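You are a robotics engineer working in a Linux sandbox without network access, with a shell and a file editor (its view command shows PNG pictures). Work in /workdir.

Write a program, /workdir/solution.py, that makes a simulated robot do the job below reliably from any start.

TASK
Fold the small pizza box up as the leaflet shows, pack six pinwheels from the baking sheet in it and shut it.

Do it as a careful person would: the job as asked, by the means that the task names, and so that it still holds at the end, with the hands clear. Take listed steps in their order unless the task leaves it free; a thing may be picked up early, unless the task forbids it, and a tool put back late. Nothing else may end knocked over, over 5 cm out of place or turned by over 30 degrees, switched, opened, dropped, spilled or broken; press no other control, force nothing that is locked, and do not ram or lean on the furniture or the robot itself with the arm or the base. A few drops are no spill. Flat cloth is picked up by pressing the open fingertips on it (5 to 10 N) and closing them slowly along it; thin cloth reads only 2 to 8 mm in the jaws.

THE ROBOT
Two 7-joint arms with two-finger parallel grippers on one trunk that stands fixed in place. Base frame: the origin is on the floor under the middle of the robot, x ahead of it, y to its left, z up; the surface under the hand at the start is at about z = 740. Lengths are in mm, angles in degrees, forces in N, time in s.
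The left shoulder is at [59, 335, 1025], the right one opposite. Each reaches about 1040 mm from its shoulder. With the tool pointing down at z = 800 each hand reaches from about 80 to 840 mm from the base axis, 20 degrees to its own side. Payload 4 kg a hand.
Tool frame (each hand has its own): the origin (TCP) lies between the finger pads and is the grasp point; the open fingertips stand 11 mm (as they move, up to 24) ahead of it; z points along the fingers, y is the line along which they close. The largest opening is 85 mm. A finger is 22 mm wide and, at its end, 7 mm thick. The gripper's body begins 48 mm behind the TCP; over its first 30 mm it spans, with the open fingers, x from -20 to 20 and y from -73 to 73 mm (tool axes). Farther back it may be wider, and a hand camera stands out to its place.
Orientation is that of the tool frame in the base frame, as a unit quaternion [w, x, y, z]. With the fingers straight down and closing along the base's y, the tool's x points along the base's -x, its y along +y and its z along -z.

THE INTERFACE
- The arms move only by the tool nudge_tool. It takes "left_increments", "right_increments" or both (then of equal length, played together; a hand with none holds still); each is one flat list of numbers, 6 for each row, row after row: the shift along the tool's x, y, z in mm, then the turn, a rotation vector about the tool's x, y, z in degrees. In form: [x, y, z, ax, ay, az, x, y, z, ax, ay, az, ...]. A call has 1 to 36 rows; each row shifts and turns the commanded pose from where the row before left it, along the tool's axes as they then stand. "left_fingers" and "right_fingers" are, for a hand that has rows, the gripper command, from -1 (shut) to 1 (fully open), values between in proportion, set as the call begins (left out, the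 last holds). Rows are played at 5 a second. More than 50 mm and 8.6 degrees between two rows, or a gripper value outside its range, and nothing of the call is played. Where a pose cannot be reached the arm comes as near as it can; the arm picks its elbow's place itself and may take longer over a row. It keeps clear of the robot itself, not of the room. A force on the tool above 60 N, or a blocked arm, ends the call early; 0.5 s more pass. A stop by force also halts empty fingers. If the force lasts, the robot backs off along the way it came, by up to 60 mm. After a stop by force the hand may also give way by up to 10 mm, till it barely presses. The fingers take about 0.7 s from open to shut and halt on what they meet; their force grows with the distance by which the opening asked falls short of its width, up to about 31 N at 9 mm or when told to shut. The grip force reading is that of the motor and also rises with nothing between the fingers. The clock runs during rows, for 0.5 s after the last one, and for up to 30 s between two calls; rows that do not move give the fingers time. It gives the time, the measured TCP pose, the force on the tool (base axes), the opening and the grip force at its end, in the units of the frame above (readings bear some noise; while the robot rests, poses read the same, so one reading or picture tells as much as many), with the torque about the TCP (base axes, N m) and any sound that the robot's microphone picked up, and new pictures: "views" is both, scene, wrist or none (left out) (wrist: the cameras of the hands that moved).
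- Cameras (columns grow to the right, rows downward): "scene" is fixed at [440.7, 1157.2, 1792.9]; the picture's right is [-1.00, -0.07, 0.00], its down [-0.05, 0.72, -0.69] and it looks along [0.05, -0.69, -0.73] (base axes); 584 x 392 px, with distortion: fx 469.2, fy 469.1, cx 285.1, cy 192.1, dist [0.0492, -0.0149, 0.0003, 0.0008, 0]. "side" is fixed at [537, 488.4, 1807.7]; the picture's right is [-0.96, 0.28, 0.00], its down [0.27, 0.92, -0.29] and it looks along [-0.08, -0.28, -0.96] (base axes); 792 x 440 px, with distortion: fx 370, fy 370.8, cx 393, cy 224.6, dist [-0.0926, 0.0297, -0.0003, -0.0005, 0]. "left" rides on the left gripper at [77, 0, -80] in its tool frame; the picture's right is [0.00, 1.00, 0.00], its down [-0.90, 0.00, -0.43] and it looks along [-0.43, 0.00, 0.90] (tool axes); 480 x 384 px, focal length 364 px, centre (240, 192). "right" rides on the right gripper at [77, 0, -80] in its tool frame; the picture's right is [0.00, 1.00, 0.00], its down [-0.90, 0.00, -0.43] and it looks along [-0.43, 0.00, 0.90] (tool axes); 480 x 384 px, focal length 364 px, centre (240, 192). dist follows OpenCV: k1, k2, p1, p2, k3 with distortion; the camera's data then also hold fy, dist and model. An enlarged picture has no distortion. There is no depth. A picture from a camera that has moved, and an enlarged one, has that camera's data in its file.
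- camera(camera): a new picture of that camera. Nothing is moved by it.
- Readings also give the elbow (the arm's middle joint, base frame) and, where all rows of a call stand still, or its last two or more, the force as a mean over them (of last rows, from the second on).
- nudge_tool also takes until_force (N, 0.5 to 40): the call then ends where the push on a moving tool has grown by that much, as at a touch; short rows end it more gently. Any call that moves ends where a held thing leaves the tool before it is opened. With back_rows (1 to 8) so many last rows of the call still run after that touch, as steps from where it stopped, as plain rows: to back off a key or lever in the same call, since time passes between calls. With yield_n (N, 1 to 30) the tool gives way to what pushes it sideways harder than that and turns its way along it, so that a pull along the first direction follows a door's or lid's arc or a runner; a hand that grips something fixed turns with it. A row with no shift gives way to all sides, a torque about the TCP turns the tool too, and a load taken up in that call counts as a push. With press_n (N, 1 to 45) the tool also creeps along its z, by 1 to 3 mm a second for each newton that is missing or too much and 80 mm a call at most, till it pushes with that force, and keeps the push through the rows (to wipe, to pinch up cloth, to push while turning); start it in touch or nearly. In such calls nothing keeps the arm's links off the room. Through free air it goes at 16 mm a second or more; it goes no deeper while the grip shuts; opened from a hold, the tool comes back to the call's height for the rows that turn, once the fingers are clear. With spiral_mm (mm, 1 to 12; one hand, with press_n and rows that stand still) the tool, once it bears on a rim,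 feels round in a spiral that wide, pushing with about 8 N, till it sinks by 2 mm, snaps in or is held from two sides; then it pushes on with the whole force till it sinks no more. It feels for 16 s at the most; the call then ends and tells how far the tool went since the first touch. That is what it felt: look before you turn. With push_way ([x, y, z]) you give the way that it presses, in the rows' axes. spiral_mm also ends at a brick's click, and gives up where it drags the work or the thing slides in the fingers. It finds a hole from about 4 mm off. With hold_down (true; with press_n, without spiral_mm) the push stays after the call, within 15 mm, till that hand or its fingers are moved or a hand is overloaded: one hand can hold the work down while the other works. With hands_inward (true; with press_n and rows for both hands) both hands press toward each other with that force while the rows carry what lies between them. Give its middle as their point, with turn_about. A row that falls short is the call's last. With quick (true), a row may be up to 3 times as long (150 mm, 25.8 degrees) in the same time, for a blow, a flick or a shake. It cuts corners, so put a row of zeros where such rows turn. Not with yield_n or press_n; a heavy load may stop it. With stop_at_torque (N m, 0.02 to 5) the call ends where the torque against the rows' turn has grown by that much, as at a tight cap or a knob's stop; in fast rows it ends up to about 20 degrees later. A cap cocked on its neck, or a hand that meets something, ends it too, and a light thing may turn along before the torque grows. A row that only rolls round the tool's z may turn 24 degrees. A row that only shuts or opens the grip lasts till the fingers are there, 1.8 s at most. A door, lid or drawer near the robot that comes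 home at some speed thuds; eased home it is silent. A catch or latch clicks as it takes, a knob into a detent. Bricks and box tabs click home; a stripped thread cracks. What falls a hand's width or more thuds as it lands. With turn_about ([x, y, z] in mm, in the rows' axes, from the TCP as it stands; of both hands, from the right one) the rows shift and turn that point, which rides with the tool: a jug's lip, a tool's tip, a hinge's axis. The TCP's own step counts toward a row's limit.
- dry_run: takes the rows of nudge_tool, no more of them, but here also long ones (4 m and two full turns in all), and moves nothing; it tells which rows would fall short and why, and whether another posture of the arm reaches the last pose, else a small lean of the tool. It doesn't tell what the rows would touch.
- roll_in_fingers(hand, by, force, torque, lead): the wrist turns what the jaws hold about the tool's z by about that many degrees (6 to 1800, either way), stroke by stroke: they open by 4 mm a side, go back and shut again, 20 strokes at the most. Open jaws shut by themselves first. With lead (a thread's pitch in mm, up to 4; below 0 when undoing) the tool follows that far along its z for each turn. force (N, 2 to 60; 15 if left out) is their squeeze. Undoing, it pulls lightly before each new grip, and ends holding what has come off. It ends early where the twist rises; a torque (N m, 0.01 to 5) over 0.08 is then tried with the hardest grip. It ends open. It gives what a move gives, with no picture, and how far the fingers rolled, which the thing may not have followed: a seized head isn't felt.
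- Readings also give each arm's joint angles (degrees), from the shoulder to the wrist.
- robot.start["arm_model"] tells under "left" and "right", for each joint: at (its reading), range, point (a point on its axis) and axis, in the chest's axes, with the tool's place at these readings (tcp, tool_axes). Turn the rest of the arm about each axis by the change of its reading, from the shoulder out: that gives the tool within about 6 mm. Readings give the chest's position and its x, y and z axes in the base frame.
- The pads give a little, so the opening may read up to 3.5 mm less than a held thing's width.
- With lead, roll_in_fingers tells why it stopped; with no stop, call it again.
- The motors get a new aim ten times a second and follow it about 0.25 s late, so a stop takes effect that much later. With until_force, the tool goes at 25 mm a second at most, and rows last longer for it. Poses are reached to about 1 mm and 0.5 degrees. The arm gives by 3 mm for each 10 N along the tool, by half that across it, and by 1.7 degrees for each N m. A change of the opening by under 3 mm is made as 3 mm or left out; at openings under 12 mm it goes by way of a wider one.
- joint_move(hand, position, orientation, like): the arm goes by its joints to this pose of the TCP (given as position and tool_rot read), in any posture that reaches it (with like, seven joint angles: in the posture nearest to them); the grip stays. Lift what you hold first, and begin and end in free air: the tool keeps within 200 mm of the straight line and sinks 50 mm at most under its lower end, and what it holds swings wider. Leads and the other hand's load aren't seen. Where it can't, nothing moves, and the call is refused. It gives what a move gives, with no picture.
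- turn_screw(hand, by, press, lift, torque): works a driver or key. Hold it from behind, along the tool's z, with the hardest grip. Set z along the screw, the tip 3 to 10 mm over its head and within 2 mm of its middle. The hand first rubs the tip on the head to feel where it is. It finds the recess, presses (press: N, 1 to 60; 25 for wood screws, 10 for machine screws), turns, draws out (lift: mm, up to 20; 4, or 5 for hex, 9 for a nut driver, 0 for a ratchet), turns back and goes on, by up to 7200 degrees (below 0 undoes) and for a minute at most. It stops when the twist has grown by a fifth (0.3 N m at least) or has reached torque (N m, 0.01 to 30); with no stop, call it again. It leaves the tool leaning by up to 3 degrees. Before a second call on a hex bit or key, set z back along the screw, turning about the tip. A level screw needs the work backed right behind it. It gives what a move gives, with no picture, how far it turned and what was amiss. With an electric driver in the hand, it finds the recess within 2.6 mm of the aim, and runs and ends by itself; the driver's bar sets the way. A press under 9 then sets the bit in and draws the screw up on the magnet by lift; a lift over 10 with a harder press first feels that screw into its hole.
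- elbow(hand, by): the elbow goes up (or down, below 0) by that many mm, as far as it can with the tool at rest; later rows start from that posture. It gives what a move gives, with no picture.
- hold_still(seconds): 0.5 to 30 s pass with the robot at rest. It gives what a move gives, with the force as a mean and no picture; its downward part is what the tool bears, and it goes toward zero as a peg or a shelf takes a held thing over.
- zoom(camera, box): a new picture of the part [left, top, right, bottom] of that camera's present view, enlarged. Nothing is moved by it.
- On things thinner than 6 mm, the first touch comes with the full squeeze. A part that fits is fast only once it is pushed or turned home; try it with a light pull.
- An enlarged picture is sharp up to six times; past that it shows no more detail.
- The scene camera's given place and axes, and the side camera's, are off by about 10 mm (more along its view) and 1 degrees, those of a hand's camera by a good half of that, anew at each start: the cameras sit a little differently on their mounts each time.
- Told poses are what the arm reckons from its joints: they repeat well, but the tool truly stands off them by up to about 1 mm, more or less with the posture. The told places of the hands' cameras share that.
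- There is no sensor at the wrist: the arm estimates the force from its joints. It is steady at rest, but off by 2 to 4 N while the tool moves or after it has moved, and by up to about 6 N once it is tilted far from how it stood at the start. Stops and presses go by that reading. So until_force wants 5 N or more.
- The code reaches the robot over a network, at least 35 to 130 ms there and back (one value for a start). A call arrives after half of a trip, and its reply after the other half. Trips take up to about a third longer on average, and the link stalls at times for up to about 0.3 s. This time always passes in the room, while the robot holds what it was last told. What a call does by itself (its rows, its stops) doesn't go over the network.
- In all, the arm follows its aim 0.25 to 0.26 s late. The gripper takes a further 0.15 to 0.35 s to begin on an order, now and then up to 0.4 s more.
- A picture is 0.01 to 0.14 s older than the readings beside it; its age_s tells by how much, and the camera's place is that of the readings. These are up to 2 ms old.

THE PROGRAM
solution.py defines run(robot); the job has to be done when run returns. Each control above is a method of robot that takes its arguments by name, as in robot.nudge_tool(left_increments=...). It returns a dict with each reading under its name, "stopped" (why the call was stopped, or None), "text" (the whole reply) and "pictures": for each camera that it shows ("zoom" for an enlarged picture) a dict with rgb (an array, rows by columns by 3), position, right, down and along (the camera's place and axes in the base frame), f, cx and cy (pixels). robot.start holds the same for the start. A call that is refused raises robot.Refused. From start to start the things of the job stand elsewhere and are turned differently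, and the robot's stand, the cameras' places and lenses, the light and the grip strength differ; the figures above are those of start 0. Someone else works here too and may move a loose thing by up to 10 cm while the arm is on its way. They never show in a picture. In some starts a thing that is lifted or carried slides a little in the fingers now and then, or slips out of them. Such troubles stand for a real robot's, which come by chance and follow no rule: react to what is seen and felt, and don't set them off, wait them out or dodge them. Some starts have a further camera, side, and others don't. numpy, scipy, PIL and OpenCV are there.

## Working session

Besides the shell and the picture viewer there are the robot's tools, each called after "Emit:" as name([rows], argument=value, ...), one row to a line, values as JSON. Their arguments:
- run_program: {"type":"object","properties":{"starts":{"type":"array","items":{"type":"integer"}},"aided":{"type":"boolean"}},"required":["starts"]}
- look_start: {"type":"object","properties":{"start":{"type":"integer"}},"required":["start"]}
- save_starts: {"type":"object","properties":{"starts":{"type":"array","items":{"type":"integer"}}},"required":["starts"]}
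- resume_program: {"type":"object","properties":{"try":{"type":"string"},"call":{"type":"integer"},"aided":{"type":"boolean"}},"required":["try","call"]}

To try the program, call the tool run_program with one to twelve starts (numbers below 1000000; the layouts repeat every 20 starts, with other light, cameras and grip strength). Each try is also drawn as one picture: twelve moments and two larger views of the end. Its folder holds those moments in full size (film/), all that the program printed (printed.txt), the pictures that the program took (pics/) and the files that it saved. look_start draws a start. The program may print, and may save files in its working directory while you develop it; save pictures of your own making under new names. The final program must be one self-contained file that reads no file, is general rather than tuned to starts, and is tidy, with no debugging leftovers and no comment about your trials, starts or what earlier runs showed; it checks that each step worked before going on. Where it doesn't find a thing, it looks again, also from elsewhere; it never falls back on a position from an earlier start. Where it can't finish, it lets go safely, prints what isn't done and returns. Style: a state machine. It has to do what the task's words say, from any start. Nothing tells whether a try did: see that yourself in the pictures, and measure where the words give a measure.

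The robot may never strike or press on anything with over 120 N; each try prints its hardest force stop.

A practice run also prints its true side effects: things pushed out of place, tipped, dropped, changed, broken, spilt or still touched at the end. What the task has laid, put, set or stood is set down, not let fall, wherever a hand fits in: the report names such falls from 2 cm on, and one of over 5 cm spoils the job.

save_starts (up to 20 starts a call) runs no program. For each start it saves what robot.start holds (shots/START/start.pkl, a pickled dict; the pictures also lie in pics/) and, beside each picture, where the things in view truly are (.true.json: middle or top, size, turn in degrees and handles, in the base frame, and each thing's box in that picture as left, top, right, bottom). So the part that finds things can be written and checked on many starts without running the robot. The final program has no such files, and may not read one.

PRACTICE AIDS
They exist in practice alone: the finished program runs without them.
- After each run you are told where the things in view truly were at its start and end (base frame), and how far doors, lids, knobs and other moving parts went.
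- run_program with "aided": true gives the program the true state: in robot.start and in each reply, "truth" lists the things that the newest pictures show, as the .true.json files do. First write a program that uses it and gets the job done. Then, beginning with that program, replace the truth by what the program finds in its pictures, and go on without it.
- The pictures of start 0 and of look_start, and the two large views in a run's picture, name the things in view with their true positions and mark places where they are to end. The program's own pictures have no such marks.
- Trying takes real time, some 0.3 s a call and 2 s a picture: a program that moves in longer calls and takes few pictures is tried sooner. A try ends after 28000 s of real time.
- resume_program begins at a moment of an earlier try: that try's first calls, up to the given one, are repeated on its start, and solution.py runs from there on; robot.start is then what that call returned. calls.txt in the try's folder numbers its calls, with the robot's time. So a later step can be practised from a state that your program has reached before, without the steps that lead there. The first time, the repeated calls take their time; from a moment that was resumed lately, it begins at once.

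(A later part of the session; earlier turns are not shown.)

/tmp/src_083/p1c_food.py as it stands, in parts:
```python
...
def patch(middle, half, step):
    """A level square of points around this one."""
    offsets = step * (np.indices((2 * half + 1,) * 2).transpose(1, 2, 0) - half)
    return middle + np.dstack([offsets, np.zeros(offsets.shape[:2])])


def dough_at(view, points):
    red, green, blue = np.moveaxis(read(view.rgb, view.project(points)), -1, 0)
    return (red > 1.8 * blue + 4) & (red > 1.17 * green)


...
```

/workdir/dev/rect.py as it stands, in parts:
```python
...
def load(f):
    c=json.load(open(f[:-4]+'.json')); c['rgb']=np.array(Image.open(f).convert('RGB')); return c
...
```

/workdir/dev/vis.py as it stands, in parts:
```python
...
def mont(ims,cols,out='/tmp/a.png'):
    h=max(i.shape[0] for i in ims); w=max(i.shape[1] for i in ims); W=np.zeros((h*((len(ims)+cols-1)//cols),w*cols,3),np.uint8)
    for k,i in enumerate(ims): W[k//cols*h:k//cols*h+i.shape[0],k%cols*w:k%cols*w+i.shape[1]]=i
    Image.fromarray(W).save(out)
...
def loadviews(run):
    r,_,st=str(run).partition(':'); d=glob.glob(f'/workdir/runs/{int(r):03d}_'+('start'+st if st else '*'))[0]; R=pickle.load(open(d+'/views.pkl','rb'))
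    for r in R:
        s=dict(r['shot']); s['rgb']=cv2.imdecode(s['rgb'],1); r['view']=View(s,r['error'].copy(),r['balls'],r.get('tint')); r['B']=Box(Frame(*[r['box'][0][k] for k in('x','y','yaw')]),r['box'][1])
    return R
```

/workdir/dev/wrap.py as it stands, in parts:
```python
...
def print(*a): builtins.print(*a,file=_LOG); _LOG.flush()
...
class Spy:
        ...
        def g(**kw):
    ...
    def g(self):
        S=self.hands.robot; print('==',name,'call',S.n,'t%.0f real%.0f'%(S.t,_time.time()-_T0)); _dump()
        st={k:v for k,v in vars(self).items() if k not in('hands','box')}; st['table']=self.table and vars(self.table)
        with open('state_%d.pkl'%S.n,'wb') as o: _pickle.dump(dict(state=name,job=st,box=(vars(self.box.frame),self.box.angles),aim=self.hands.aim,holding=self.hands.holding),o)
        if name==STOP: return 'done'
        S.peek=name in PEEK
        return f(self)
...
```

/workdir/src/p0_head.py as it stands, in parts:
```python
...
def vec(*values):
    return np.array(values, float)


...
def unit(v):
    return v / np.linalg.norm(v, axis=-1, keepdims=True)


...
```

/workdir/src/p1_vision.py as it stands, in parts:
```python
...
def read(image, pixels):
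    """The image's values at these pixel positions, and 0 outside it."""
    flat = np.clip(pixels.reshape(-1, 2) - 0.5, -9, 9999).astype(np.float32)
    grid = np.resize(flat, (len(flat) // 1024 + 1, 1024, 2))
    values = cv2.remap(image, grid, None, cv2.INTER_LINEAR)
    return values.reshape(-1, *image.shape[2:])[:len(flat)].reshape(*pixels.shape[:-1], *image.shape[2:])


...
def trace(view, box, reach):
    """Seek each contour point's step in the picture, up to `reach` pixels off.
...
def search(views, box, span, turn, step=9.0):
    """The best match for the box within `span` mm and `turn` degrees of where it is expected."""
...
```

```bash
cd /workdir && cat /tmp/g.py; python3 /tmp/g.py 084 | cut -c1-220
```

```text
import re,glob,sys
for d in sorted(glob.glob('/workdir/runs/%s_*'%sys.argv[1])):
    L=open(d+'/log.txt').read(); a=int(re.search(r'== pack call (\d+)',L).group(1)); b=int(re.search(r'== shut_wings call (\d+)',L).group(1))
    seq=[];cur=[]
    for l in open(d+'/trace.txt'):
        m=re.match(r'(\d+) nudge t(\d+) r tip (\S+) (\S+) (\S+) F.* g(\S+) f(\d+)',l)
        if not m or not a<int(m.group(1))<b: continue
        z,g,f=float(m.group(5)),float(m.group(6)),int(m.group(7))
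        if z<11 and float(m.group(4))<-105 and g<55:
            if g<46.5: cur.append('%.1f/%d'%(g,f))
        elif cur: seq.append(' '.join(cur)); cur=[]
    print(d[-3:],' | '.join(seq))
102 44.9/1 44.9/0 44.4/1 44.4/1 | 44.4/0 43.9/1 43.9/1 | 44.9/0 44.4/2 44.4/2 | 43.9/0 43.9/0 43.7/1 43.7/1 43.2/2 43.2/1 | 44.4/1 44.4/1 44.4/1 44.4/1 43.9/2 43.9/1 | 44.4/1 44.4/1 44.4/0 43.9/2 43.9/2
103 44.4/1 44.4/1 44.9/0 42.0/26 44.4/1 43.5/0 | 44.9/1 44.9/1 44.9/0 44.0/1 44.0/1 43.5/2 43.5/2 | 44.4/1 44.4/0 44.0/1 44.0/2 | 44.4/0 44.0/1 44.0/1 44.0/0 44.0/0 42.8/0 42.8/0 42.0/1 42.0/0 41.7/1 41.7/2 | 44.9/1 44.9
104 44.7/0 44.4/1 44.4/2 | 44.7/0 44.4/1 44.4/1 44.1/2 44.1/1 | 44.4/1 44.4/2 44.4/2 | 44.1/0 44.4/0 43.5/1 43.5/1 43.5/2 | 44.4/0 44.1/1 44.1/1 | 44.4/1 44.7/1 44.7/0 44.4/2 44.4/2
105 43.9/0 43.9/0 43.7/1 43.7/1 43.7/2 | 44.4/0 44.4/1 44.4/1 43.9/2 43.9/1 | 44.4/1 44.4/0 43.9/1 43.9/1 43.7/2 43.7/2 | 44.4/0 44.4/0 43.9/1 43.9/1 43.7/1 43.7/1 | 44.9/1 44.9/1 44.4/1 43.9/1 43.9/2 | 44.4/2 44.4/1
106 44.4/1 44.4/1 44.4/0 44.4/1 44.4/1 44.1/2 44.1/2 | 44.4/0 44.4/0 43.0/0 42.3/0 42.3/0 41.3/0 41.3/0 40.2/0 45.1/0 40.2/0 45.1/0 39.2/0 44.4/0 38.5/0 44.4/0 38.5/0 43.0/0 37.1/0 42.3/0 37.1/0 42.3/0 | 44.8/0 44.4/1 44
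107 44.5/0 44.0/1 44.0/1 | 44.5/1 44.5/1 44.5/2 44.5/2 | 44.5/1 44.5/1 | 44.5/0 44.5/0 44.0/1 44.0/1 43.5/2 43.5/2 | 44.5/0 44.0/2 44.0/2 | 44.0/1 44.5/1 44.5/2
108 44.8/0 44.3/2 44.3/1 | 44.3/0 44.0/2 44.0/1 | 44.3/1 44.3/1 44.0/1 44.0/2 | 44.3/1 44.3/1 | 44.3/1 44.3/0 44.3/0 44.0/1 44.0/1 | 44.3/1 44.3/0 44.8/1 44.0/1 44.3/1 44.3/1 44.0/2 44.0/2
109 44.8/1 44.8/1 | 44.8/0 44.5/2 44.5/2 | 44.5/1 44.5/0 44.5/0 43.7/2 43.7/1 | 44.5/0 44.1/2 44.1/2 | 44.5/0 43.7/1 44.1/1 44.1/1 43.3/2 43.3/2 | 44.5/1 44.5/0 44.8/0 44.5/1 44.5/2
110 44.5/1 44.5/1 44.5/1 44.9/0 44.1/2 44.1/1 | 44.1/0 44.1/0 43.7/1 43.3/2 43.3/2 | 44.5/2 44.5/1 | 44.5/0 43.7/1 44.1/1 44.1/1 43.3/2 43.3/1 | 44.5/0 44.1/2 44.1/2 | 44.5/1 44.5/1
111 44.9/0 44.4/2 44.4/1 | 44.4/1 44.4/1 44.9/1 44.4/2 44.4/2 | 44.0/0 44.0/0 43.6/1 43.6/1 | 44.4/0 44.4/0 43.6/2 43.6/1 | 44.4/0 44.0/2 44.0/2 | 44.4/0 44.0/2 44.0/1
112 44.4/0 43.8/1 43.8/1 44.1/1 44.1/1 43.8/2 43.8/2 | 44.4/0 44.1/1 44.1/2 | 44.4/1 44.4/1 | 44.4/0 44.4/0 44.1/1 44.1/2 | 44.4/0 44.1/1 44.1/1 | 44.1/1 44.1/0 44.4/1 44.4/2
113 44.4/0 44.4/0 43.7/1 43.3/1 43.3/2 | 44.0/0 44.0/0 43.7/1 43.7/1 | 44.8/1 44.8/1 44.4/1 44.4/1 | 44.4/1 44.4/1 44.4/1 44.0/1 44.0/2 | 44.8/1 44.0/1 44.0/1 | 44.0/0 44.0/0 43.3/1 43.3/1 43.7/0 42.9/0 42.9/0 41.4/0 41.
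```

```bash
cd /workdir && grep -n -B1 -A2 'G 43.0' runs/085_start103/log.txt | sed -n 10,30p; cat dev/wrap.py; sed -n 335,375p runs/084_start109/trace.txt | cut -c1-170
```

```text
--
41-G 43.2 43.5/0.0 43.5/0.4 43.5/0.1
42:G 43.0 43.5/0.1 43.5/0.1 43.5/0.1
43-G 42.8 43.2/1.0 43.2/1.4 43.2/1.2
44-G 42.6 43.2/0.9 43.2/0.7 43.2/0.7
--
61-G 43.2 44.0/2.0 44.0/1.3 44.0/1.7
62: f2.8G 43.0 43.5/2.0 43.5/2.8 43.5/2.3
63-  stop 570 stopped in row 3 (right hand): the held thing left the tool; the commanded pose is now the measured one
64-G 42.8 42.8/0.0 42.8/0.0 42.8/0.1
--
82-  stop 645 stopped in row 3 (right hand): the held thing left the tool; the commanded pose is now the measured one
83:G 43.0 43.2/1.2 43.2/0.5 43.2/1.0
84-G 42.8 43.2/0.2 43.2/0.9 43.2/1.1
85-G 42.6 42.8/1.1 42.8/1.5 42.8/1.4
--
103-G 43.2 43.5/0.1 43.5/0.1 43.5/0.1
104:G 43.0 42.8/0.0 42.8/0.2 42.8/0.0
105-G 42.8 42.8/0.1 42.8/0.2 42.8/0.0
106-G 42.6 42.8/0.0 42.8/0.1 42.8/0.1
--


# ======================= DEV WRAPPER =======================
import builtins, json as _json, pickle as _pickle, time as _time, traceback as _tb
_LOG=open('log.txt','w')
def print(*a): builtins.print(*a,file=_LOG); _LOG.flush()
_SH={'left side':'near side','right side':'far side','left front ear':'near front ear','right front ear':'far front ear','left back ear':'near back ear','right back ear':'far back ear','left lid wing':'near wing','right lid wing':'far wing','lid flap':'flap'}
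def _ab(n): return ''.join(w[0] for w in n.split()).upper() if ' ' in n else n[:3].upper()
class Spy:
    def __init__(s,r): s._r=r; s.start=r.start; s.n=BASE; s.Refused=r.Refused; s.T={}; s.P=[]; s.trace=open('trace.txt','w'); s.t=0
    def __getattr__(s,k):
        f=getattr(s._r,k)
        def g(**kw):
            if PEEK and k=='nudge_tool' and s.peek: kw['views']='scene'
            x=f(**kw); s.n+=1; s.t=x.get('time_s',s.t)
            t=x.get('truth')
            if t is not None:
                t=t['things'] if isinstance(t,dict) else t
                s.T={_SH.get(n,n):y for y in t for n in[y['name'].replace('small pizza box ','')]}; s.P=[y for y in t if y['name']=='pinwheel']
            if x.get('heard'): print('  heard',s.n,x['heard'])
            if x.get('stopped') and 'as much as' not in x['stopped']: print('  stop',s.n,x['stopped'][:110])
            hs=[h for h in(LEFT,RIGHT) if h+'_increments' in kw or kw.get('hand')==h]
            line='%d %s t%.0f '%(s.n,k[:5],s.t)
            for h in hs:
                H=JOB.hands; old=H.reply; H.reply={**old,**x}
                line+='%s tip %.1f %.1f %.1f'%(h[0],*H.measured(h))+' F %.0f %.0f %.0f'%tuple(H.force(h))+' g%.1f f%.0f e%.0f '%(H.gap(h),x[h+'_finger_force'],np.linalg.norm(H.aim[h][0]-H.tool(h)[0]))+'j%s '%','.join('%.0f'%q for q in H.reply[h+'_joint angles']); H.reply=old
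            tx=[l for l in x['text'].split('\n') if not l.startswith(('left_','right_','chest','time_s','left joints','right joints','stops so')) and 'as much as was asked' not in l] if k!='camera' else ''
            builtins.print(line,s.tr() if t is not None else '',str(tx)[:200] if tx else '',file=s.trace); s.trace.flush()
            return x
        return g
    peek=False
    def tr(s):
        b=s.T.get('small pizza box')
        return ('box %d,%d,%d y%d t%d '%(*b['centre'],b['yaw'],b['tilt']) if b else '')+' '.join('%s=%.0f'%(_ab(n),y['now']) for n,y in s.T.items() if 'now' in y and abs(y['now'])>1.6)
_VIEWS=[]
def _dump():
    with open('views.pkl','wb') as f: _pickle.dump(_VIEWS,f)
_pic=Job.picture
def _picture(self,hand):
    v=_pic(self,hand); S=self.hands.robot
    v.id=len(_VIEWS); _VIEWS.append(dict(n=S.n,hand=hand,shot={**self.hands.reply['pictures'][hand],'rgb':cv2.imencode('.png',self.hands.reply['pictures'][hand]['rgb'])[1]},balls=self.hands.balls(),error=self.errors[hand].copy(),tint=self.tints.get(hand),box=(vars(self.box.frame).copy(),dict(self.box.angles)),T=S.T,P=S.P)); return v
Job.picture=_picture
def _cmp(self,box,names):
    S=self.hands.robot; b=S.T.get('small pizza box'); f=box.frame
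    t='%.1f %.1f %.1f'%(f.x,f.y,f.yaw)+(' d(%.0f %.0f %.0f)'%(f.x-b['centre'][0],f.y-b['centre'][1],f.yaw-b['yaw']) if b else '')
    for n in BLANK:
        tr=S.T.get(n,{}).get('now')
        if n in names or (tr is not None and abs(tr-box.angle(n))>4): t+=' %s=%.0f/%s'%(_ab(n),box.angle(n),'?' if tr is None else '%.0f'%tr)
    return t
_sight=Job.sight
def _s(self,views,unsure,*a):
    r=_sight(self,views,unsure,*a); _VIEWS[views[-1].id]['unsure']=unsure
    print(' v%d c%d %s %.2f %.2f'%(views[-1].id,self.hands.robot.n,_VIEWS[views[-1].id]['hand'][0],r.share,r.spread),_cmp(self,r.box,[n[0] for n,_ in unsure])); return r
Job.sight=_s
_cal=Job.calibrate
def _c(self,hand,poses):
    r=_cal(self,hand,poses); print(' cal',hand,self.errors[hand].round(2),_cmp(self,self.box,[])); return r
Job.calibrate=_c
_fp=find_pinwheels
def find_pinwheels(view,e):
    r=_fp(view,e); P=JOB.hands.robot.P
    builtins.print(' pw%d/%.0f'%(len(r),max([0]+[min(np.linalg.norm(m[:2]-p['centre'][:2]) for p in P) for m in r]) if P else -1),end='',file=_LOG); return r
_sq=Hands.squeeze
def _h(self,hand):
    if _sq(self,hand)>2.6: builtins.print(' f%.1f'%_sq(self,hand),end='',file=_LOG)
    return _sq(self,hand)
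Hands.squeeze=_h
_sh=shows_held
def shows_held(view,hands):
    r=_sh(view,hands); builtins.print(' H' if r else ' -h',end='',file=_LOG); return r
_ea=ear_angle
def ear_angle(view,box,su,sv):
    r=_ea(view,box,su,sv); print('  ear',r); return r
_la=lid_angle
def lid_angle(views,box):
    r=_la(views,box); print(' v%d shut 0.00'%views[-1].id,_cmp(JOB,box.having({'lid':r or 0}),['lid'])); return r
def _state(name):
    f=getattr(Job,name)
    def g(self):
        S=self.hands.robot; print('==',name,'call',S.n,'t%.0f real%.0f'%(S.t,_time.time()-_T0)); _dump()
        st={k:v for k,v in vars(self).items() if k not in('hands','box')}; st['table']=self.table and vars(self.table)
        with open('state_%d.pkl'%S.n,'wb') as o: _pickle.dump(dict(state=name,job=st,box=(vars(self.box.frame),self.box.angles),aim=self.hands.aim,holding=self.hands.holding),o)
        if name==STOP: return 'done'
        S.peek=name in PEEK
        return f(self)
    setattr(Job,name,g)
for _n in('find_blank','place_blank','calibrate_right','fold_sides','fold_front_ears','lift_front_wall','roll_front_wall','lock_front_wall','fold_back_ears','fold_back_wall','fold_lid_edges','pack','shut_wings','inspect_wings','shut_flap','inspect_lid','check'):
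    if hasattr(Job,_n): _state(_n)
_T0=_time.time()
def run(robot):
    global JOB
    Job.TRIES=TRIES or Job.TRIES
    JOB=Job(Spy(robot)); st='find_blank'
    if RESUME:
        import base64,zlib
        JOB.hands.robot.n,d=min(((b,_pickle.loads(zlib.decompress(base64.b64decode(x)))) for b,x in RESUME),key=lambda e:sum(np.linalg.norm(e[1]['aim'][h][0]-robot.start[h+'_position']) for h in(LEFT,RIGHT))); st=d['state']; vars(JOB).update({k:v for k,v in d['job'].items() if k in vars(JOB)}); JOB.believe(Box(Frame(*[d['box'][0][k] for k in('x','y','yaw')]),d['box'][1])); JOB.hands.aim=d['aim']; JOB.hands.holding=d['holding']; JOB.table=Table.__new__(Table); vars(JOB.table).update(d['job'].get('table') or dict(room=d['job']['room'],edge=d['job']['table_edge']))
    try: JOB.run(st)
    except Exception: print(_tb.format_exc()[-700:])
    finally: _dump(); print('end call',JOB.hands.robot.n,'t%.0f real%.0f'%(JOB.hands.robot.t,_time.time()-_T0))
335 hold_ t720  box 441,126,742 y1 t0 WT=88 IW=93 FW=90 FLA=110 NFE=90 FFE=90 LID=-2 NW=66 
336 nudge t722 l tip 0.1 309.7 132.9 F 0 1 -1 g5.3 f1 e1 j-32,25,-34,112,32,52,-22  box 441,126,742 y1 t0 WT=88 IW=93 FW=90 FLA=79 NFE=90 FFE=90 LID=-2 NS=89 
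337 nudge t723 l tip -0.7 309.7 132.6 F 0 0 -1 g22.4 f0 e1 j-32,25,-34,112,32,52,-22  box 441,126,742 y1 t0 WT=88 IW=93 FW=90 FLA=67 NFE=90 FFE=90 LID=-2 NS=89 
338 nudge t725 l tip 0.1 296.8 233.3 F 1 -1 -0 g22.4 f0 e1 j-40,17,-40,101,19,67,-8  box 441,126,742 y1 t0 WT=88 IW=93 FW=90 NFE=90 FFE=90 FLA=67 NS=89 FS=89 
339 nudge t728 l tip -0.0 258.8 369.9 F -2 0 -1 g85.1 f0 e1 j-21,10,-26,82,15,90,-96  box 441,126,742 y1 t0 WT=88 IW=93 FW=90 NFE=90 FFE=90 NS=89 FS=89 NBE=85 
340 nudge t729 l tip -0.2 259.0 369.6 F -2 1 -1 g85.1 f0 e1 j-21,10,-26,82,15,90,-96  box 441,126,742 y1 t0 WT=88 IW=93 FW=90 NFE=90 FFE=90 NS=89 FS=89 NBE=85 
341 camer t729  box 441,126,742 y1 t0 WT=88 IW=93 FW=90 NFE=90 FFE=90 NS=89 FS=89 NBE=85 
342 nudge t731 r tip 0.1 -97.8 23.6 F -0 1 1 g36.5 f0 e1 j22,52,-38,88,38,52,108  box 441,126,741 y1 t0 WT=87 IW=92 FW=89 NFE=90 FFE=90 NS=89 FS=89 NBE=85 
343 nudge t733 r tip 0.1 -97.4 130.4 F 1 0 1 g36.5 f0 e1 j20,44,-43,83,32,66,113  box 441,126,741 y1 t0 WT=87 IW=92 FW=89 NFE=90 FFE=90 NS=89 FS=89 NBE=85 
344 nudge t734 r tip -0.5 -220.3 200.4 F -0 0 1 g36.5 f0 e1 j0,32,-50,91,26,69,126  box 441,126,741 y1 t0 WT=87 FW=89 IW=92 NFE=90 FFE=90 FLA=67 NS=89 
345 nudge t736 l tip -0.2 169.2 288.9 F -1 1 -1 g85.1 f0 e1 j-24,12,-31,94,2,75,-98  box 441,126,741 y1 t0 WT=87 FW=89 FLA=67 IW=92 NFE=90 FFE=90 LID=-2 NW=66 
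346 nudge t736 l tip -0.2 169.5 289.4 F -0 1 -1 g85.1 f0 e1 j-24,12,-31,94,2,75,-98  box 441,126,741 y1 t0 WT=87 FW=89 FLA=67 IW=92 NFE=90 FFE=90 LID=-2 NW=66 
347 camer t736  box 441,126,741 y1 t0 WT=87 FW=89 FLA=67 IW=92 NFE=90 FFE=90 LID=-2 NW=66 
348 nudge t739 r tip -46.3 -345.5 269.9 F 0 1 2 g85.1 f0 e1 j-27,16,-57,98,14,74,148  box 441,126,741 y1 t0 FLA=67 LID=-2 NW=66 FW=68 NBE=85 FBE=85 BW=28 
349 nudge t740 r tip -46.3 -345.5 269.8 F 0 1 2 g85.1 f0 e1 j-27,16,-57,98,14,74,148  box 441,126,741 y1 t0 FLA=67 LID=-2 NW=66 FW=68 NBE=85 FBE=85 BW=28 
350 camer t740  box 441,126,741 y1 t0 FLA=67 LID=-2 NW=66 FW=68 NBE=85 FBE=85 BW=28 
351 nudge t742 r tip 66.9 -360.5 60.9 F -0 0 3 g62.3 f0 e0 j-14,44,-41,100,36,50,138  box 441,126,741 y1 t0 FLA=67 LID=-2 NW=66 FW=68 FFE=90 WT=87 FW=89 
352 nudge t743 r tip 66.6 -360.5 61.0 F -0 0 2 g62.3 f0 e0 j-14,44,-41,100,36,50,138  box 441,126,741 y1 t0 FLA=67 LID=-2 NW=66 FW=68 FFE=90 WT=87 FW=89 
353 camer t743  box 441,126,741 y1 t0 FLA=67 LID=-2 NW=66 FW=68 FFE=90 WT=87 FW=89 
354 nudge t745 r tip 66.4 -359.6 8.0 F 0 -1 2 g62.3 f0 e0 j-11,48,-37,102,41,44,134  box 441,126,741 y1 t0 FLA=67 LID=-2 NW=66 FW=68 FFE=90 FW=89 WT=87 
355 nudge t746 r tip 66.2 -359.6 8.1 F 0 -1 2 g44.8 f1 e1 j-11,48,-37,102,41,44,134  box 441,126,741 y1 t0 FLA=67 LID=-2 NW=66 FW=68 FFE=90 FW=89 WT=87 
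356 nudge t747 r tip 66.2 -359.6 8.1 F 0 -1 2 g44.8 f1 e1 j-11,48,-37,102,41,44,134  box 441,126,741 y1 t0 FLA=67 LID=-2 NW=66 FW=68 FFE=90 FW=89 WT=87 
357 nudge t748 r tip 67.2 -359.3 40.4 F -1 -0 1 g44.8 f1 e1 j-12,46,-39,101,38,48,136  box 441,126,741 y1 t0 FLA=67 LID=-2 NW=66 FW=68 FFE=90 FW=89 WT=87 
358 nudge t749 r tip 67.1 -359.2 39.9 F -1 -0 1 g44.8 f1 e1 j-12,46,-39,101,38,48,136  box 441,126,741 y1 t0 FLA=67 LID=-2 NW=66 FW=68 FFE=90 FW=89 WT=87 
359 camer t749  box 441,126,741 y1 t0 FLA=67 LID=-2 NW=66 FW=68 FFE=90 FW=89 WT=87 
360 nudge t755 r tip 54.4 37.6 67.5 F 2 0 1 g44.8 f1 e1 j37,64,-37,49,34,76,117  box 441,126,741 y1 t0 FS=89 FBE=85 BW=28 FFE=90 WT=87 NBE=85 IW=92 FW=89 
361 nudge t755 l tip 0.3 169.7 289.3 F -2 1 -1 g85.1 f0 e1 j-24,12,-31,94,2,75,-98  box 441,126,741 y1 t0 FS=89 FBE=85 BW=28 FFE=90 WT=87 NBE=85 IW=92 FW=89 
362 nudge t756 l tip 0.3 169.7 289.3 F -2 1 -1 g85.1 f0 e1 j-24,12,-31,94,2,75,-98  box 441,126,741 y1 t0 FS=89 FBE=85 BW=28 FFE=90 WT=87 NBE=85 IW=92 FW=89 
363 camer t756  box 441,126,741 y1 t0 FS=89 FBE=85 BW=28 FFE=90 WT=87 NBE=85 IW=92 FW=89 
364 nudge t758 r tip 54.8 38.3 38.7 F 1 0 1 g44.8 f1 e0 j36,65,-36,50,34,73,116  box 441,126,741 y1 t0 FS=89 FBE=85 BW=28 FFE=90 NBE=85 WT=87 IW=92 FW=89 
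365 nudge t758 r tip 54.8 38.3 39.1 F 1 0 1 g44.8 f1 e1 j36,65,-36,50,34,73,116  box 441,126,741 y1 t0 FS=89 FBE=85 BW=28 FFE=90 NBE=85 WT=87 IW=92 FW=89 
366 camer t758  box 441,126,741 y1 t0 FS=89 FBE=85 BW=28 FFE=90 NBE=85 WT=87 IW=92 FW=89 
367 nudge t760 r tip 55.1 38.5 7.1 F 1 0 2 g44.8 f1 e1 j36,68,-35,52,35,69,116  box 441,126,741 y1 t0 FS=89 FBE=85 BW=28 FFE=90 NBE=85 IW=92 WT=87 FW=89 
368 nudge t762 r tip 55.0 38.4 7.1 F 1 0 2 g53.6 f0 e1 j36,68,-35,52,35,69,116  box 441,126,741 y1 t0 FS=89 FBE=85 BW=28 FFE=90 NBE=85 IW=92 WT=87 FW=89 
369 nudge t764 r tip 54.5 38.1 129.8 F -0 0 2 g53.6 f0 e1 j38,60,-37,43,32,84,119  box 441,126,741 y1 t0 FS=89 FBE=85 BW=28 WT=87 FFE=90 NBE=85 IW=92 FW=89 
370 nudge t766 r tip 0.5 -221.0 199.7 F -1 0 2 g53.6 f0 e1 j2,31,-46,91,23,68,129  box 441,126,741 y1 t0 WT=87 FW=89 FLA=67 IW=92 FFE=90 NFE=90 LID=-2 NW=66 
371 nudge t767 l tip 0.4 170.1 289.3 F -1 0 -0 g85.1 f0 e1 j-24,12,-31,94,2,75,-98  box 441,126,741 y1 t0 WT=87 FW=89 FLA=67 IW=92 FFE=90 NFE=90 LID=-2 NW=66 
372 nudge t768 l tip 0.4 170.1 289.3 F -1 0 -0 g85.1 f0 e1 j-24,12,-31,94,2,75,-98  box 441,126,741 y1 t0 WT=87 FW=89 FLA=67 IW=92 FFE=90 NFE=90 LID=-2 NW=66 
373 camer t768  box 441,126,741 y1 t0 WT=87 FW=89 FLA=67 IW=92 FFE=90 NFE=90 LID=-2 NW=66 
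374 nudge t770 r tip -52.0 -428.0 268.9 F -0 1 1 g85.1 f0 e2 j-37,14,-51,99,10,76,165  box 441,126,741 y1 t0 FLA=67 LID=-2 NW=66 FW=68 NBE=85 FBE=85 BW=28 
375 nudge t770 r tip -51.8 -427.6 268.8 F -0 0 1 g85.1 f0 e2 j-37,14,-51,99,10,76,165  box 441,126,741 y1 t0 FLA=67 LID=-2 NW=66 FW=68 NBE=85 FBE=85 BW=28 
```

```bash
cd /workdir && cat > /tmp/g2.py <<'E'
import re,glob,sys
from collections import Counter
C=Counter()
for d in sorted(glob.glob('/workdir/runs/%s_*'%sys.argv[1])):
    L=open(d+'/log.txt').read(); a=int(re.search(r'== pack call (\d+)',L).group(1)); b=int(re.search(r'== shut_wings call (\d+)',L).group(1))
    R=[]
    for l in open(d+'/trace.txt'):
        m=re.match(r'(\d+) nudge t(\d+) r tip (\S+) (\S+) (\S+) F.* g(\S+) f(\d+)',l)
        if m and a<int(m.group(1))<b: R.append([float(m.group(i)) for i in (4,5,6,7)])
    for i in range(1,len(R)-6):
        if R[i][1]<11 and R[i][0]<-105 and R[i][2]<46 and R[i+1][1]>30:
            j=i
            while j<len(R) and R[j][2]<46: j+=1
            C[(''.join('%d'%r[3] for r in R[i:j]), round(R[j-1][2]-R[i][2],1))]+=1
for k,v in sorted(C.items()): print(k,v,end='; ')
E
python3 /tmp/g2.py 084
```

```text
('0000000', 0.0) 1; ('0001110', 0.0) 1; ('1100111', 0.0) 1; ('1111011', 0.0) 1; ('1111111', 0.0) 6; ('1111112', 0.0) 1; ('1111121', 0.0) 3; ('1111212', 0.0) 1; ('1112112', 0.0) 1; ('1112121', 0.0) 1; ('1112222', 0.0) 1; ('1121111', 0.0) 1; ('1121211', 0.0) 1; ('1121222', 0.0) 1; ('1122111', -0.5) 1; ('1122112', 0.0) 1; ('1122211', 0.0) 1; ('1211111', 0.0) 2; ('1211112', 0.0) 1; ('1211122', 0.0) 1; ('1211212', 0.0) 1; ('1211222', 0.0) 2; ('1212111', 0.0) 2; ('1212221', 0.0) 1; ('1222221', 0.0) 1; ('1222222', 0.0) 1; ('2011101', 0.0) 1; ('2110111', -0.3) 1; ('2111101', 0.0) 1; ('2111110', 0.0) 1; ('2111111', 0.0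) 2; ('2111112', 0.0) 1; ('2111121', 0.0) 1; ('2112122', -0.5) 2; ('2112222', 0.0) 1; ('2122122', 0.0) 2; ('2122222', 0.0) 1; ('2211112', 0.0) 1; ('2211121', 0.0) 1; ('2212112', 0.0) 1; ('2212121', 0.0) 1; ('2212223', 0.0) 1; ('2221112', 0.0) 1; ('2221122', 0.0) 1; ('2221212', 0.0) 1; ('2222112', 0.0) 2; ('2222212', 0.0) 1; ('2222221', 0.0) 2; ('2222222', -0.5) 1; ('2222222', 0.0) 5; ('2222223', 0.0) 1; ('2222232', 0.0) 1; ('2223222', 0.0) 1; ('2322322', 0.0) 1; 
```

```bash
cd /workdir && sed -n '/== pack/,/== shut_wings/p' runs/084_start106/log.txt | cut -c1-200; python3 - <<'E'
import pickle
V=pickle.load(open('/workdir/runs/084_start106/views.pkl','rb'))
last=None
for i,v in enumerate(V):
    if v['hand']=='right' and v['P'] and v['n']>330:
        print(i,v['n'],[tuple(int(x) for x in p['centre']) for p in v['P']])
        if i>62: break
E
```

```text
== pack call 359 t752 real1305
 v47 c363 l 0.89 0.33 451.3 127.2 2.1 d(-1 0 0)
 pw0/0 pw6/2 pw2/3 H v51 c387 l 0.88 0.49 451.7 126.8 2.3 d(-0 -0 0)
 H v53 c397 l 0.90 0.33 451.3 127.0 2.1 d(-1 0 0)
 pw1/2 pw5/2 pw1/1 H v57 c439 l 0.91 0.42 451.2 127.0 2.0 d(-1 -0 0)
 H v59 c449 l 0.92 0.33 451.3 126.8 2.1 d(-1 -0 0)
 pw1/2 pw5/2 pw2/2 H v63 c467 l 0.90 0.43 451.3 126.8 2.1 d(-1 -0 0)
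 H v65 c477 l 0.92 0.33 451.3 126.8 2.1 d(-1 -0 0)
 pw2/2 pw4/2 pw2/2 H v69 c498 l 0.88 0.38 451.0 126.9 2.0 d(-1 -0 0)
 H v71 c508 l 0.92 0.33 451.3 126.8 2.1 d(-1 -0 0)
 pw3/1 pw3/2 pw1/1 H v75 c531 l 0.91 0.37 451.4 126.7 2.2 d(-1 -0 0)
 H v77 c541 l 0.92 0.33 451.5 126.7 2.1 d(-0 -0 0)
 pw4/1 pw2/2 pw2/2 H v81 c559 l 0.92 0.37 451.6 126.5 2.1 d(-0 -0 0)
 H v83 c569 l 0.91 0.33 451.6 126.7 2.1 d(-0 -0 0)
 pw5/1 pw1/1 pw1/1  stop 584 stopped in row 3 (right hand): the held thing left the tool; the commanded pose is now the measured one
 H v87 c593 l 0.92 0.36 451.4 126.6 2.0 d(-1 -0 0)
 H v89 c603 l 0.91 0.33 451.6 126.7 2.1 d(-0 -0 0)
== shut_wings call 603 t1045 real1581
48 366 [(476, -429, 755), (373, -307, 755), (535, -379, 755), (484, -318, 755), (424, -368, 755), (432, -257, 755)]
49 369 [(476, -429, 755), (373, -307, 755), (535, -379, 755), (484, -318, 755), (424, -368, 755), (432, -257, 755)]
50 383 [(432, -256, 787), (373, -307, 755), (535, -379, 755), (484, -318, 755), (424, -368, 755), (476, -429, 755)]
52 390 [(503, 167, 787), (373, -307, 755), (535, -379, 755), (484, -318, 755), (424, -368, 755), (476, -429, 755)]
54 400 [(504, 167, 754), (373, -307, 755), (535, -379, 755), (484, -318, 755), (424, -368, 755), (476, -429, 755)]
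55 403 [(504, 167, 754), (373, -307, 755), (535, -379, 755), (484, -318, 755), (424, -368, 755), (476, -429, 755)]
56 435 [(504, 167, 754), (434, -286, 755), (535, -379, 755), (484, -318, 755), (424, -368, 755), (476, -429, 755)]
58 442 [(504, 167, 754), (434, -286, 755), (535, -379, 755), (484, -318, 755), (424, -368, 755), (476, -429, 755)]
60 452 [(504, 167, 754), (434, -286, 755), (535, -379, 755), (484, -318, 755), (424, -368, 755), (476, -429, 755)]
61 455 [(504, 167, 754), (434, -286, 755), (535, -379, 755), (484, -318, 755), (424, -368, 755), (476, -429, 755)]
62 463 [(504, 167, 754), (433, -286, 787), (535, -379, 755), (484, -318, 755), (424, -368, 755), (476, -429, 755)]
64 470 [(504, 167, 754), (449, 165, 785), (535, -379, 755), (484, -318, 755), (424, -368, 755), (476, -429, 755)]
```

```bash
cd /workdir && cat dev/vis.py; sed -n 400,446p runs/084_start106/trace.txt | cut -c1-75; cat src/p1c_food.py
```

```text
import json,glob,sys,time
from PIL import Image
for _p in ('p0_head','p1_vision'): exec(open(f'/workdir/src/{_p}.py').read())
def loadpic(f):
    c=json.load(open(f[:-4]+'.json')); c['rgb']=np.array(Image.open(f).convert('RGB')); return c
def draw(view,box,sc=2,reach=3):
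    im=cv2.resize(view.rgb*(0.75+0.25*view.clear[...,None]),None,fx=sc,fy=sc,interpolation=cv2.INTER_CUBIC).clip(0,255).astype(np.uint8)
    e,n,px,found=trace(view,box,reach); p=view.project(e.point); ok=found&(abs(((p-px)*n).sum(1)+view.error[6])<1.5)
    for q,o in zip(p,ok): cv2.circle(im,(int(q[0]*sc*8-4),int(q[1]*sc*8-4)),10,(0,0,255) if o else (255,0,0),-1,cv2.LINE_AA,3)
    return im
def mont(ims,cols,out='/tmp/a.png'):
    h=max(i.shape[0] for i in ims); w=max(i.shape[1] for i in ims); W=np.zeros((h*((len(ims)+cols-1)//cols),w*cols,3),np.uint8)
    for k,i in enumerate(ims): W[k//cols*h:k//cols*h+i.shape[0],k%cols*w:k%cols*w+i.shape[1]]=i
    Image.fromarray(W).save(out)
import pickle
def loadviews(run):
    r,_,st=str(run).partition(':'); d=glob.glob(f'/workdir/runs/{int(r):03d}_'+('start'+st if st else '*'))[0]; R=pickle.load(open(d+'/views.pkl','rb'))
    for r in R:
        s=dict(r['shot']); s['rgb']=cv2.imdecode(s['rgb'],1); r['view']=View(s,r['error'].copy(),r['balls'],r.get('tint')); r['B']=Box(Frame(*[r['box'][0][k] for k in('x','y','yaw')]),r['box'][1])
    return R
400 camer t800  box 452,127,741 y2 t0 FLA=69 NW=68 FW=69 NBE=83 BW=29 FBE=8
401 nudge t803 r tip -95.5 -430.3 61.4 F -0 -1 0 g62.3 f0 e2 j-24,28,-37,12
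402 nudge t804 r tip -95.8 -429.9 60.5 F -0 -1 0 g62.3 f0 e2 j-24,28,-37,12
403 camer t804  box 452,127,741 y2 t0 FLA=69 NW=68 FW=69 NBE=83 BW=29 FBE=8
404 nudge t805 r tip -96.4 -430.1 7.2 F 0 -2 -1 g62.3 f0 e3 j-16,35,-26,131
405 nudge t807 r tip -95.5 -430.2 7.5 F -0 -2 -2 g44.4 f0 e2 j-16,35,-26,13
406 nudge t808 r tip -95.5 -430.2 7.5 F -0 -2 -2 g49.3 f0 e2 j-16,35,-26,13
407 nudge t809 r tip -95.5 -430.2 7.5 F -0 -2 -2 g44.4 f0 e2 j-16,35,-26,13
408 nudge t810 r tip -95.5 -430.2 7.5 F -0 -2 -2 g48.3 f0 e2 j-16,35,-26,13
409 nudge t812 r tip -95.5 -430.2 7.5 F -0 -2 -2 g43.0 f0 e2 j-16,35,-26,13
410 nudge t813 r tip -95.5 -430.2 7.5 F -0 -2 -2 g48.3 f0 e2 j-16,35,-26,13
411 nudge t815 r tip -95.5 -430.2 7.5 F -0 -2 -2 g42.3 f0 e2 j-16,35,-26,13
412 nudge t816 r tip -95.5 -430.2 7.5 F -0 -2 -2 g47.2 f0 e2 j-16,35,-26,13
413 nudge t817 r tip -95.5 -430.2 7.5 F -0 -2 -2 g42.3 f0 e2 j-16,35,-26,13
414 nudge t818 r tip -95.5 -430.2 7.5 F -0 -2 -2 g47.2 f0 e2 j-16,35,-26,13
415 nudge t820 r tip -95.5 -430.2 7.5 F -0 -2 -2 g41.3 f0 e2 j-16,35,-26,13
416 nudge t821 r tip -95.5 -430.2 7.5 F -0 -2 -2 g46.5 f0 e2 j-16,35,-26,13
417 nudge t822 r tip -95.5 -430.2 7.5 F -0 -2 -2 g41.3 f0 e2 j-16,35,-26,13
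418 nudge t823 r tip -95.5 -430.2 7.5 F -0 -2 -2 g46.5 f0 e2 j-16,35,-26,13
419 nudge t825 r tip -95.5 -430.2 7.5 F -0 -2 -2 g40.2 f0 e2 j-16,35,-26,13
420 nudge t826 r tip -95.5 -430.2 7.5 F 0 -2 -2 g45.1 f0 e2 j-16,35,-26,131
421 nudge t827 r tip -95.5 -430.2 7.5 F -0 -2 -2 g40.2 f0 e2 j-16,35,-26,13
422 nudge t828 r tip -95.5 -430.2 7.5 F -0 -2 -2 g45.1 f0 e2 j-16,35,-26,13
423 nudge t830 r tip -95.5 -430.2 7.5 F 0 -2 -2 g39.2 f0 e2 j-16,35,-26,131
424 nudge t831 r tip -95.5 -430.2 7.5 F -0 -2 -2 g44.4 f0 e2 j-16,35,-26,13
425 nudge t833 r tip -95.5 -430.2 7.5 F 0 -2 -2 g38.5 f0 e2 j-16,35,-26,131
426 nudge t834 r tip -95.5 -430.2 7.5 F -0 -2 -2 g44.4 f0 e2 j-16,35,-26,13
427 nudge t835 r tip -95.5 -430.2 7.5 F 0 -2 -2 g38.5 f0 e2 j-16,35,-26,131
428 nudge t836 r tip -95.5 -430.2 7.5 F 0 -2 -2 g43.0 f0 e2 j-16,35,-26,131
429 nudge t838 r tip -95.5 -430.2 7.5 F 0 -2 -2 g37.1 f0 e2 j-16,35,-26,131
430 nudge t839 r tip -95.5 -430.2 7.5 F 0 -2 -2 g42.3 f0 e2 j-16,35,-26,131
431 nudge t840 r tip -95.5 -430.2 7.5 F 0 -2 -2 g37.1 f0 e2 j-16,35,-26,131
432 nudge t842 r tip -95.5 -430.2 7.5 F 0 -2 -2 g42.3 f0 e2 j-16,35,-26,131
433 nudge t843 r tip -95.6 -429.5 40.2 F 1 -1 -1 g42.3 f0 e2 j-21,31,-34,12
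434 nudge t844 r tip -95.6 -429.5 39.8 F 1 -1 -1 g42.3 f0 e2 j-21,31,-34,12
435 camer t844  box 452,127,741 y2 t0 FLA=69 NW=68 FW=69 NBE=83 BW=29 FBE=8
436 nudge t850 r tip -1.7 38.4 67.9 F 0 -1 -0 g42.3 f0 e2 j39,58,-32,59,28,
437 nudge t850 l tip -0.9 170.2 289.9 F 1 1 -2 g85.0 f0 e1 j-23,13,-29,92,1
438 nudge t851 l tip -0.9 170.2 289.9 F 1 1 -2 g85.0 f0 e1 j-23,13,-29,92,1
439 camer t851  box 452,127,741 y2 t0 NBE=83 FBE=85 BW=29 NS=89 FS=89 WT=89
440 nudge t852 r tip -1.2 38.0 38.4 F -0 0 0 g42.3 f0 e1 j39,60,-31,60,29,6
441 nudge t853 r tip -1.2 38.3 39.3 F -0 0 0 g42.3 f0 e1 j39,60,-31,60,29,6
442 camer t853  box 452,127,741 y2 t0 BW=29 NBE=83 FBE=85 NS=89 FS=89 WT=89
443 nudge t855 r tip -1.0 38.3 6.3 F 0 -1 0 g42.3 f0 e1 j39,63,-30,61,30,63
444 nudge t857 r tip -1.1 38.1 6.7 F 0 -2 0 g53.2 f0 e1 j39,63,-30,61,30,63
445 nudge t859 r tip -1.4 38.6 129.5 F 1 -2 -0 g53.2 f0 e1 j39,55,-33,54,27
446 nudge t861 r tip -0.4 -219.2 200.3 F 0 -1 1 g53.2 f0 e1 j5,31,-40,89,21


# ---------------------------------------------------------------- seeing the pinwheels

PINWHEEL_HEIGHT, PINWHEEL_RADIUS = 23.0, 22.0
SHEET_FLOOR, BOX_FLOOR = 4.0, 3.0
PINWHEEL_Z = SHEET_FLOOR + PINWHEEL_HEIGHT / 2


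def patch(middle, half, step):
    """A level square of points around this one."""
    offsets = step * (np.indices((2 * half + 1,) * 2).transpose(1, 2, 0) - half)
    return middle + np.dstack([offsets, np.zeros(offsets.shape[:2])])


def dough_at(view, points):
    red, green, blue = np.moveaxis(read(view.rgb, view.project(points)), -1, 0)
    return (red > 1.8 * blue + 4) & (red > 1.17 * green)


def find_pinwheels(view, table_edge):
    """The middles of the round orange things on the table."""
    step = 1.5
    grid = patch(view.ground(view.centre, TABLE_Z + PINWHEEL_Z), 200, step)
    dough = cv2.morphologyEx(dough_at(view, grid).astype(np.uint8), cv2.MORPH_CLOSE, np.ones((3, 3)))
    depth = step * cv2.distanceTransform(dough, cv2.DIST_L2, 5) * (grid[..., 0] > table_edge)
    found = []
    while depth.max() > 0.7 * PINWHEEL_RADIUS:
        peak = np.unravel_index(depth.argmax(), depth.shape)
        middle, radius = grid[peak], depth[peak]
        depth[np.linalg.norm(grid - middle, axis=2) < 1.5 * radius] = 0
        for _ in range(3):
            apart = np.linalg.norm(grid - middle, axis=2)
            middle = grid[(apart < PINWHEEL_RADIUS + 5) & (dough > 0)].mean(axis=0)
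        ring = abs(apart - PINWHEEL_RADIUS - 8) < 1
        clear = np.mean((dough[ring] == 0) & view.shows(view.project(grid[ring])))
        if radius < 1.35 * PINWHEEL_RADIUS and clear > 0.45 and view.shows(view.project(grid[apart < 14])).all():
            found.append(middle)
    return found
```

```bash
cd /workdir && cat > /tmp/v.py <<'E'
exec(open('/workdir/dev/vis.py').read()); exec(open('/workdir/src/p1c_food.py').read())
R=loadviews('84:106')
mont([R[i]['view'].rgb.astype(np.uint8) for i in (50,52,55,56,58,62)],3)
E
python3 /tmp/v.py
```

```text
(no output)
```

View /tmp/a.png

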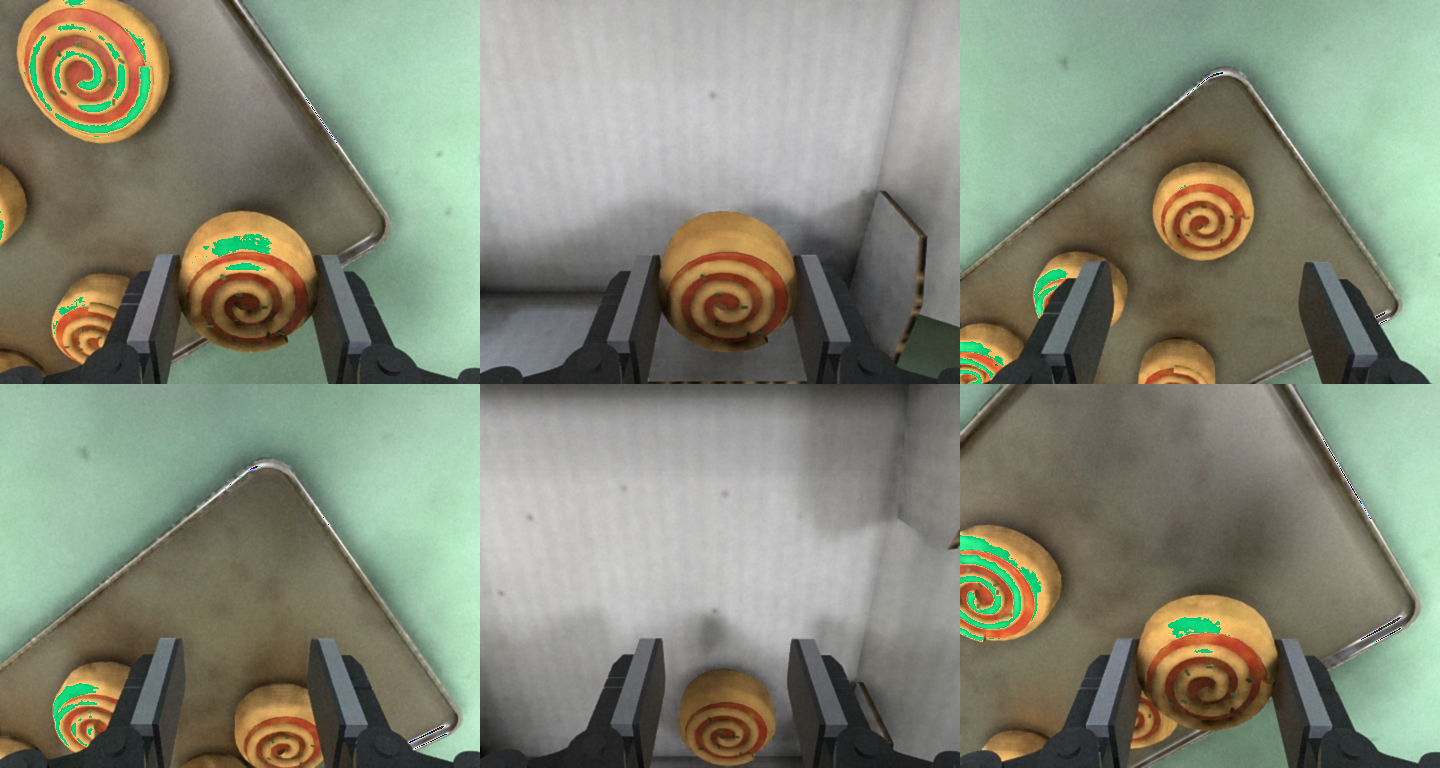

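```bash
cd /workdir && cat > /tmp/v.py <<'E'
exec(open('/workdir/dev/vis.py').read()); exec(open('/workdir/src/p1c_food.py').read())
out={True:[],False:[]}
for st in range(102,114):
    R=loadviews('84:%d'%st)
    for i,r in enumerate(R):
        if r['hand']!='right' or not r['P'] or r['n']<330: continue
        s=r['shot']; al,dn,ri=[np.array(s[k],float) for k in('along','down','right')]
        x=-0.43*al-0.9*dn; z=0.9*al-0.43*dn; x,z=unit(x),unit(z); rot=np.column_stack([x,ri,z]); pos=np.array(s['position'])-rot@vec(77,0,-80)
        if not 795<pos[2]-0<812: continue
        held=any(p['centre'][2]>775 for p in r['P'])
        row=[]
        for c,half,step in((vec(-2,0,5),4,2.0),(vec(0,0,16.5),8,2.0),(vec(4,0,10),8,2.0),(vec(4,0,10),8,2.2)):
            row.append(dough_at(r['view'],pos+patch(c,half,step)@rot.T).mean())
        out[held].append(row)
print(len(out[True]),np.min(out[True],0).round(2),np.median(out[True],0).round(2)); print(np.round(out[False],2))
E
python3 /tmp/v.py
```

```text
144 [0.77 0.92 0.91 0.9 ] [0.99 0.99 0.99 0.96]
[[0.56 0.24 0.28 0.27]
 [1.   0.35 0.38 0.35]]
```

```bash
cd /workdir && python3 /tmp/g.py 084 | grep -E '^(113|103)' | cut -c1-700; grep -h 'held thing' runs/084_*/log.txt | wc -l
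```

```text
103 44.4/1 44.4/1 44.9/0 42.0/26 44.4/1 43.5/0 | 44.9/1 44.9/1 44.9/0 44.0/1 44.0/1 43.5/2 43.5/2 | 44.4/1 44.4/0 44.0/1 44.0/2 | 44.4/0 44.0/1 44.0/1 44.0/0 44.0/0 42.8/0 42.8/0 42.0/1 42.0/0 41.7/1 41.7/2 | 44.9/1 44.9/0 44.4/1 44.4/1 | 44.4/1 44.4/0 44.4/1 44.0/1 44.0/2
113 44.4/0 44.4/0 43.7/1 43.3/1 43.3/2 | 44.0/0 44.0/0 43.7/1 43.7/1 | 44.8/1 44.8/1 44.4/1 44.4/1 | 44.4/1 44.4/1 44.4/1 44.0/1 44.0/2 | 44.8/1 44.0/1 44.0/1 | 44.0/0 44.0/0 43.3/1 43.3/1 43.7/0 42.9/0 42.9/0 41.4/0 41.4/0 41.1/1 45.9/0 40.3/1 40.3/1
48
```

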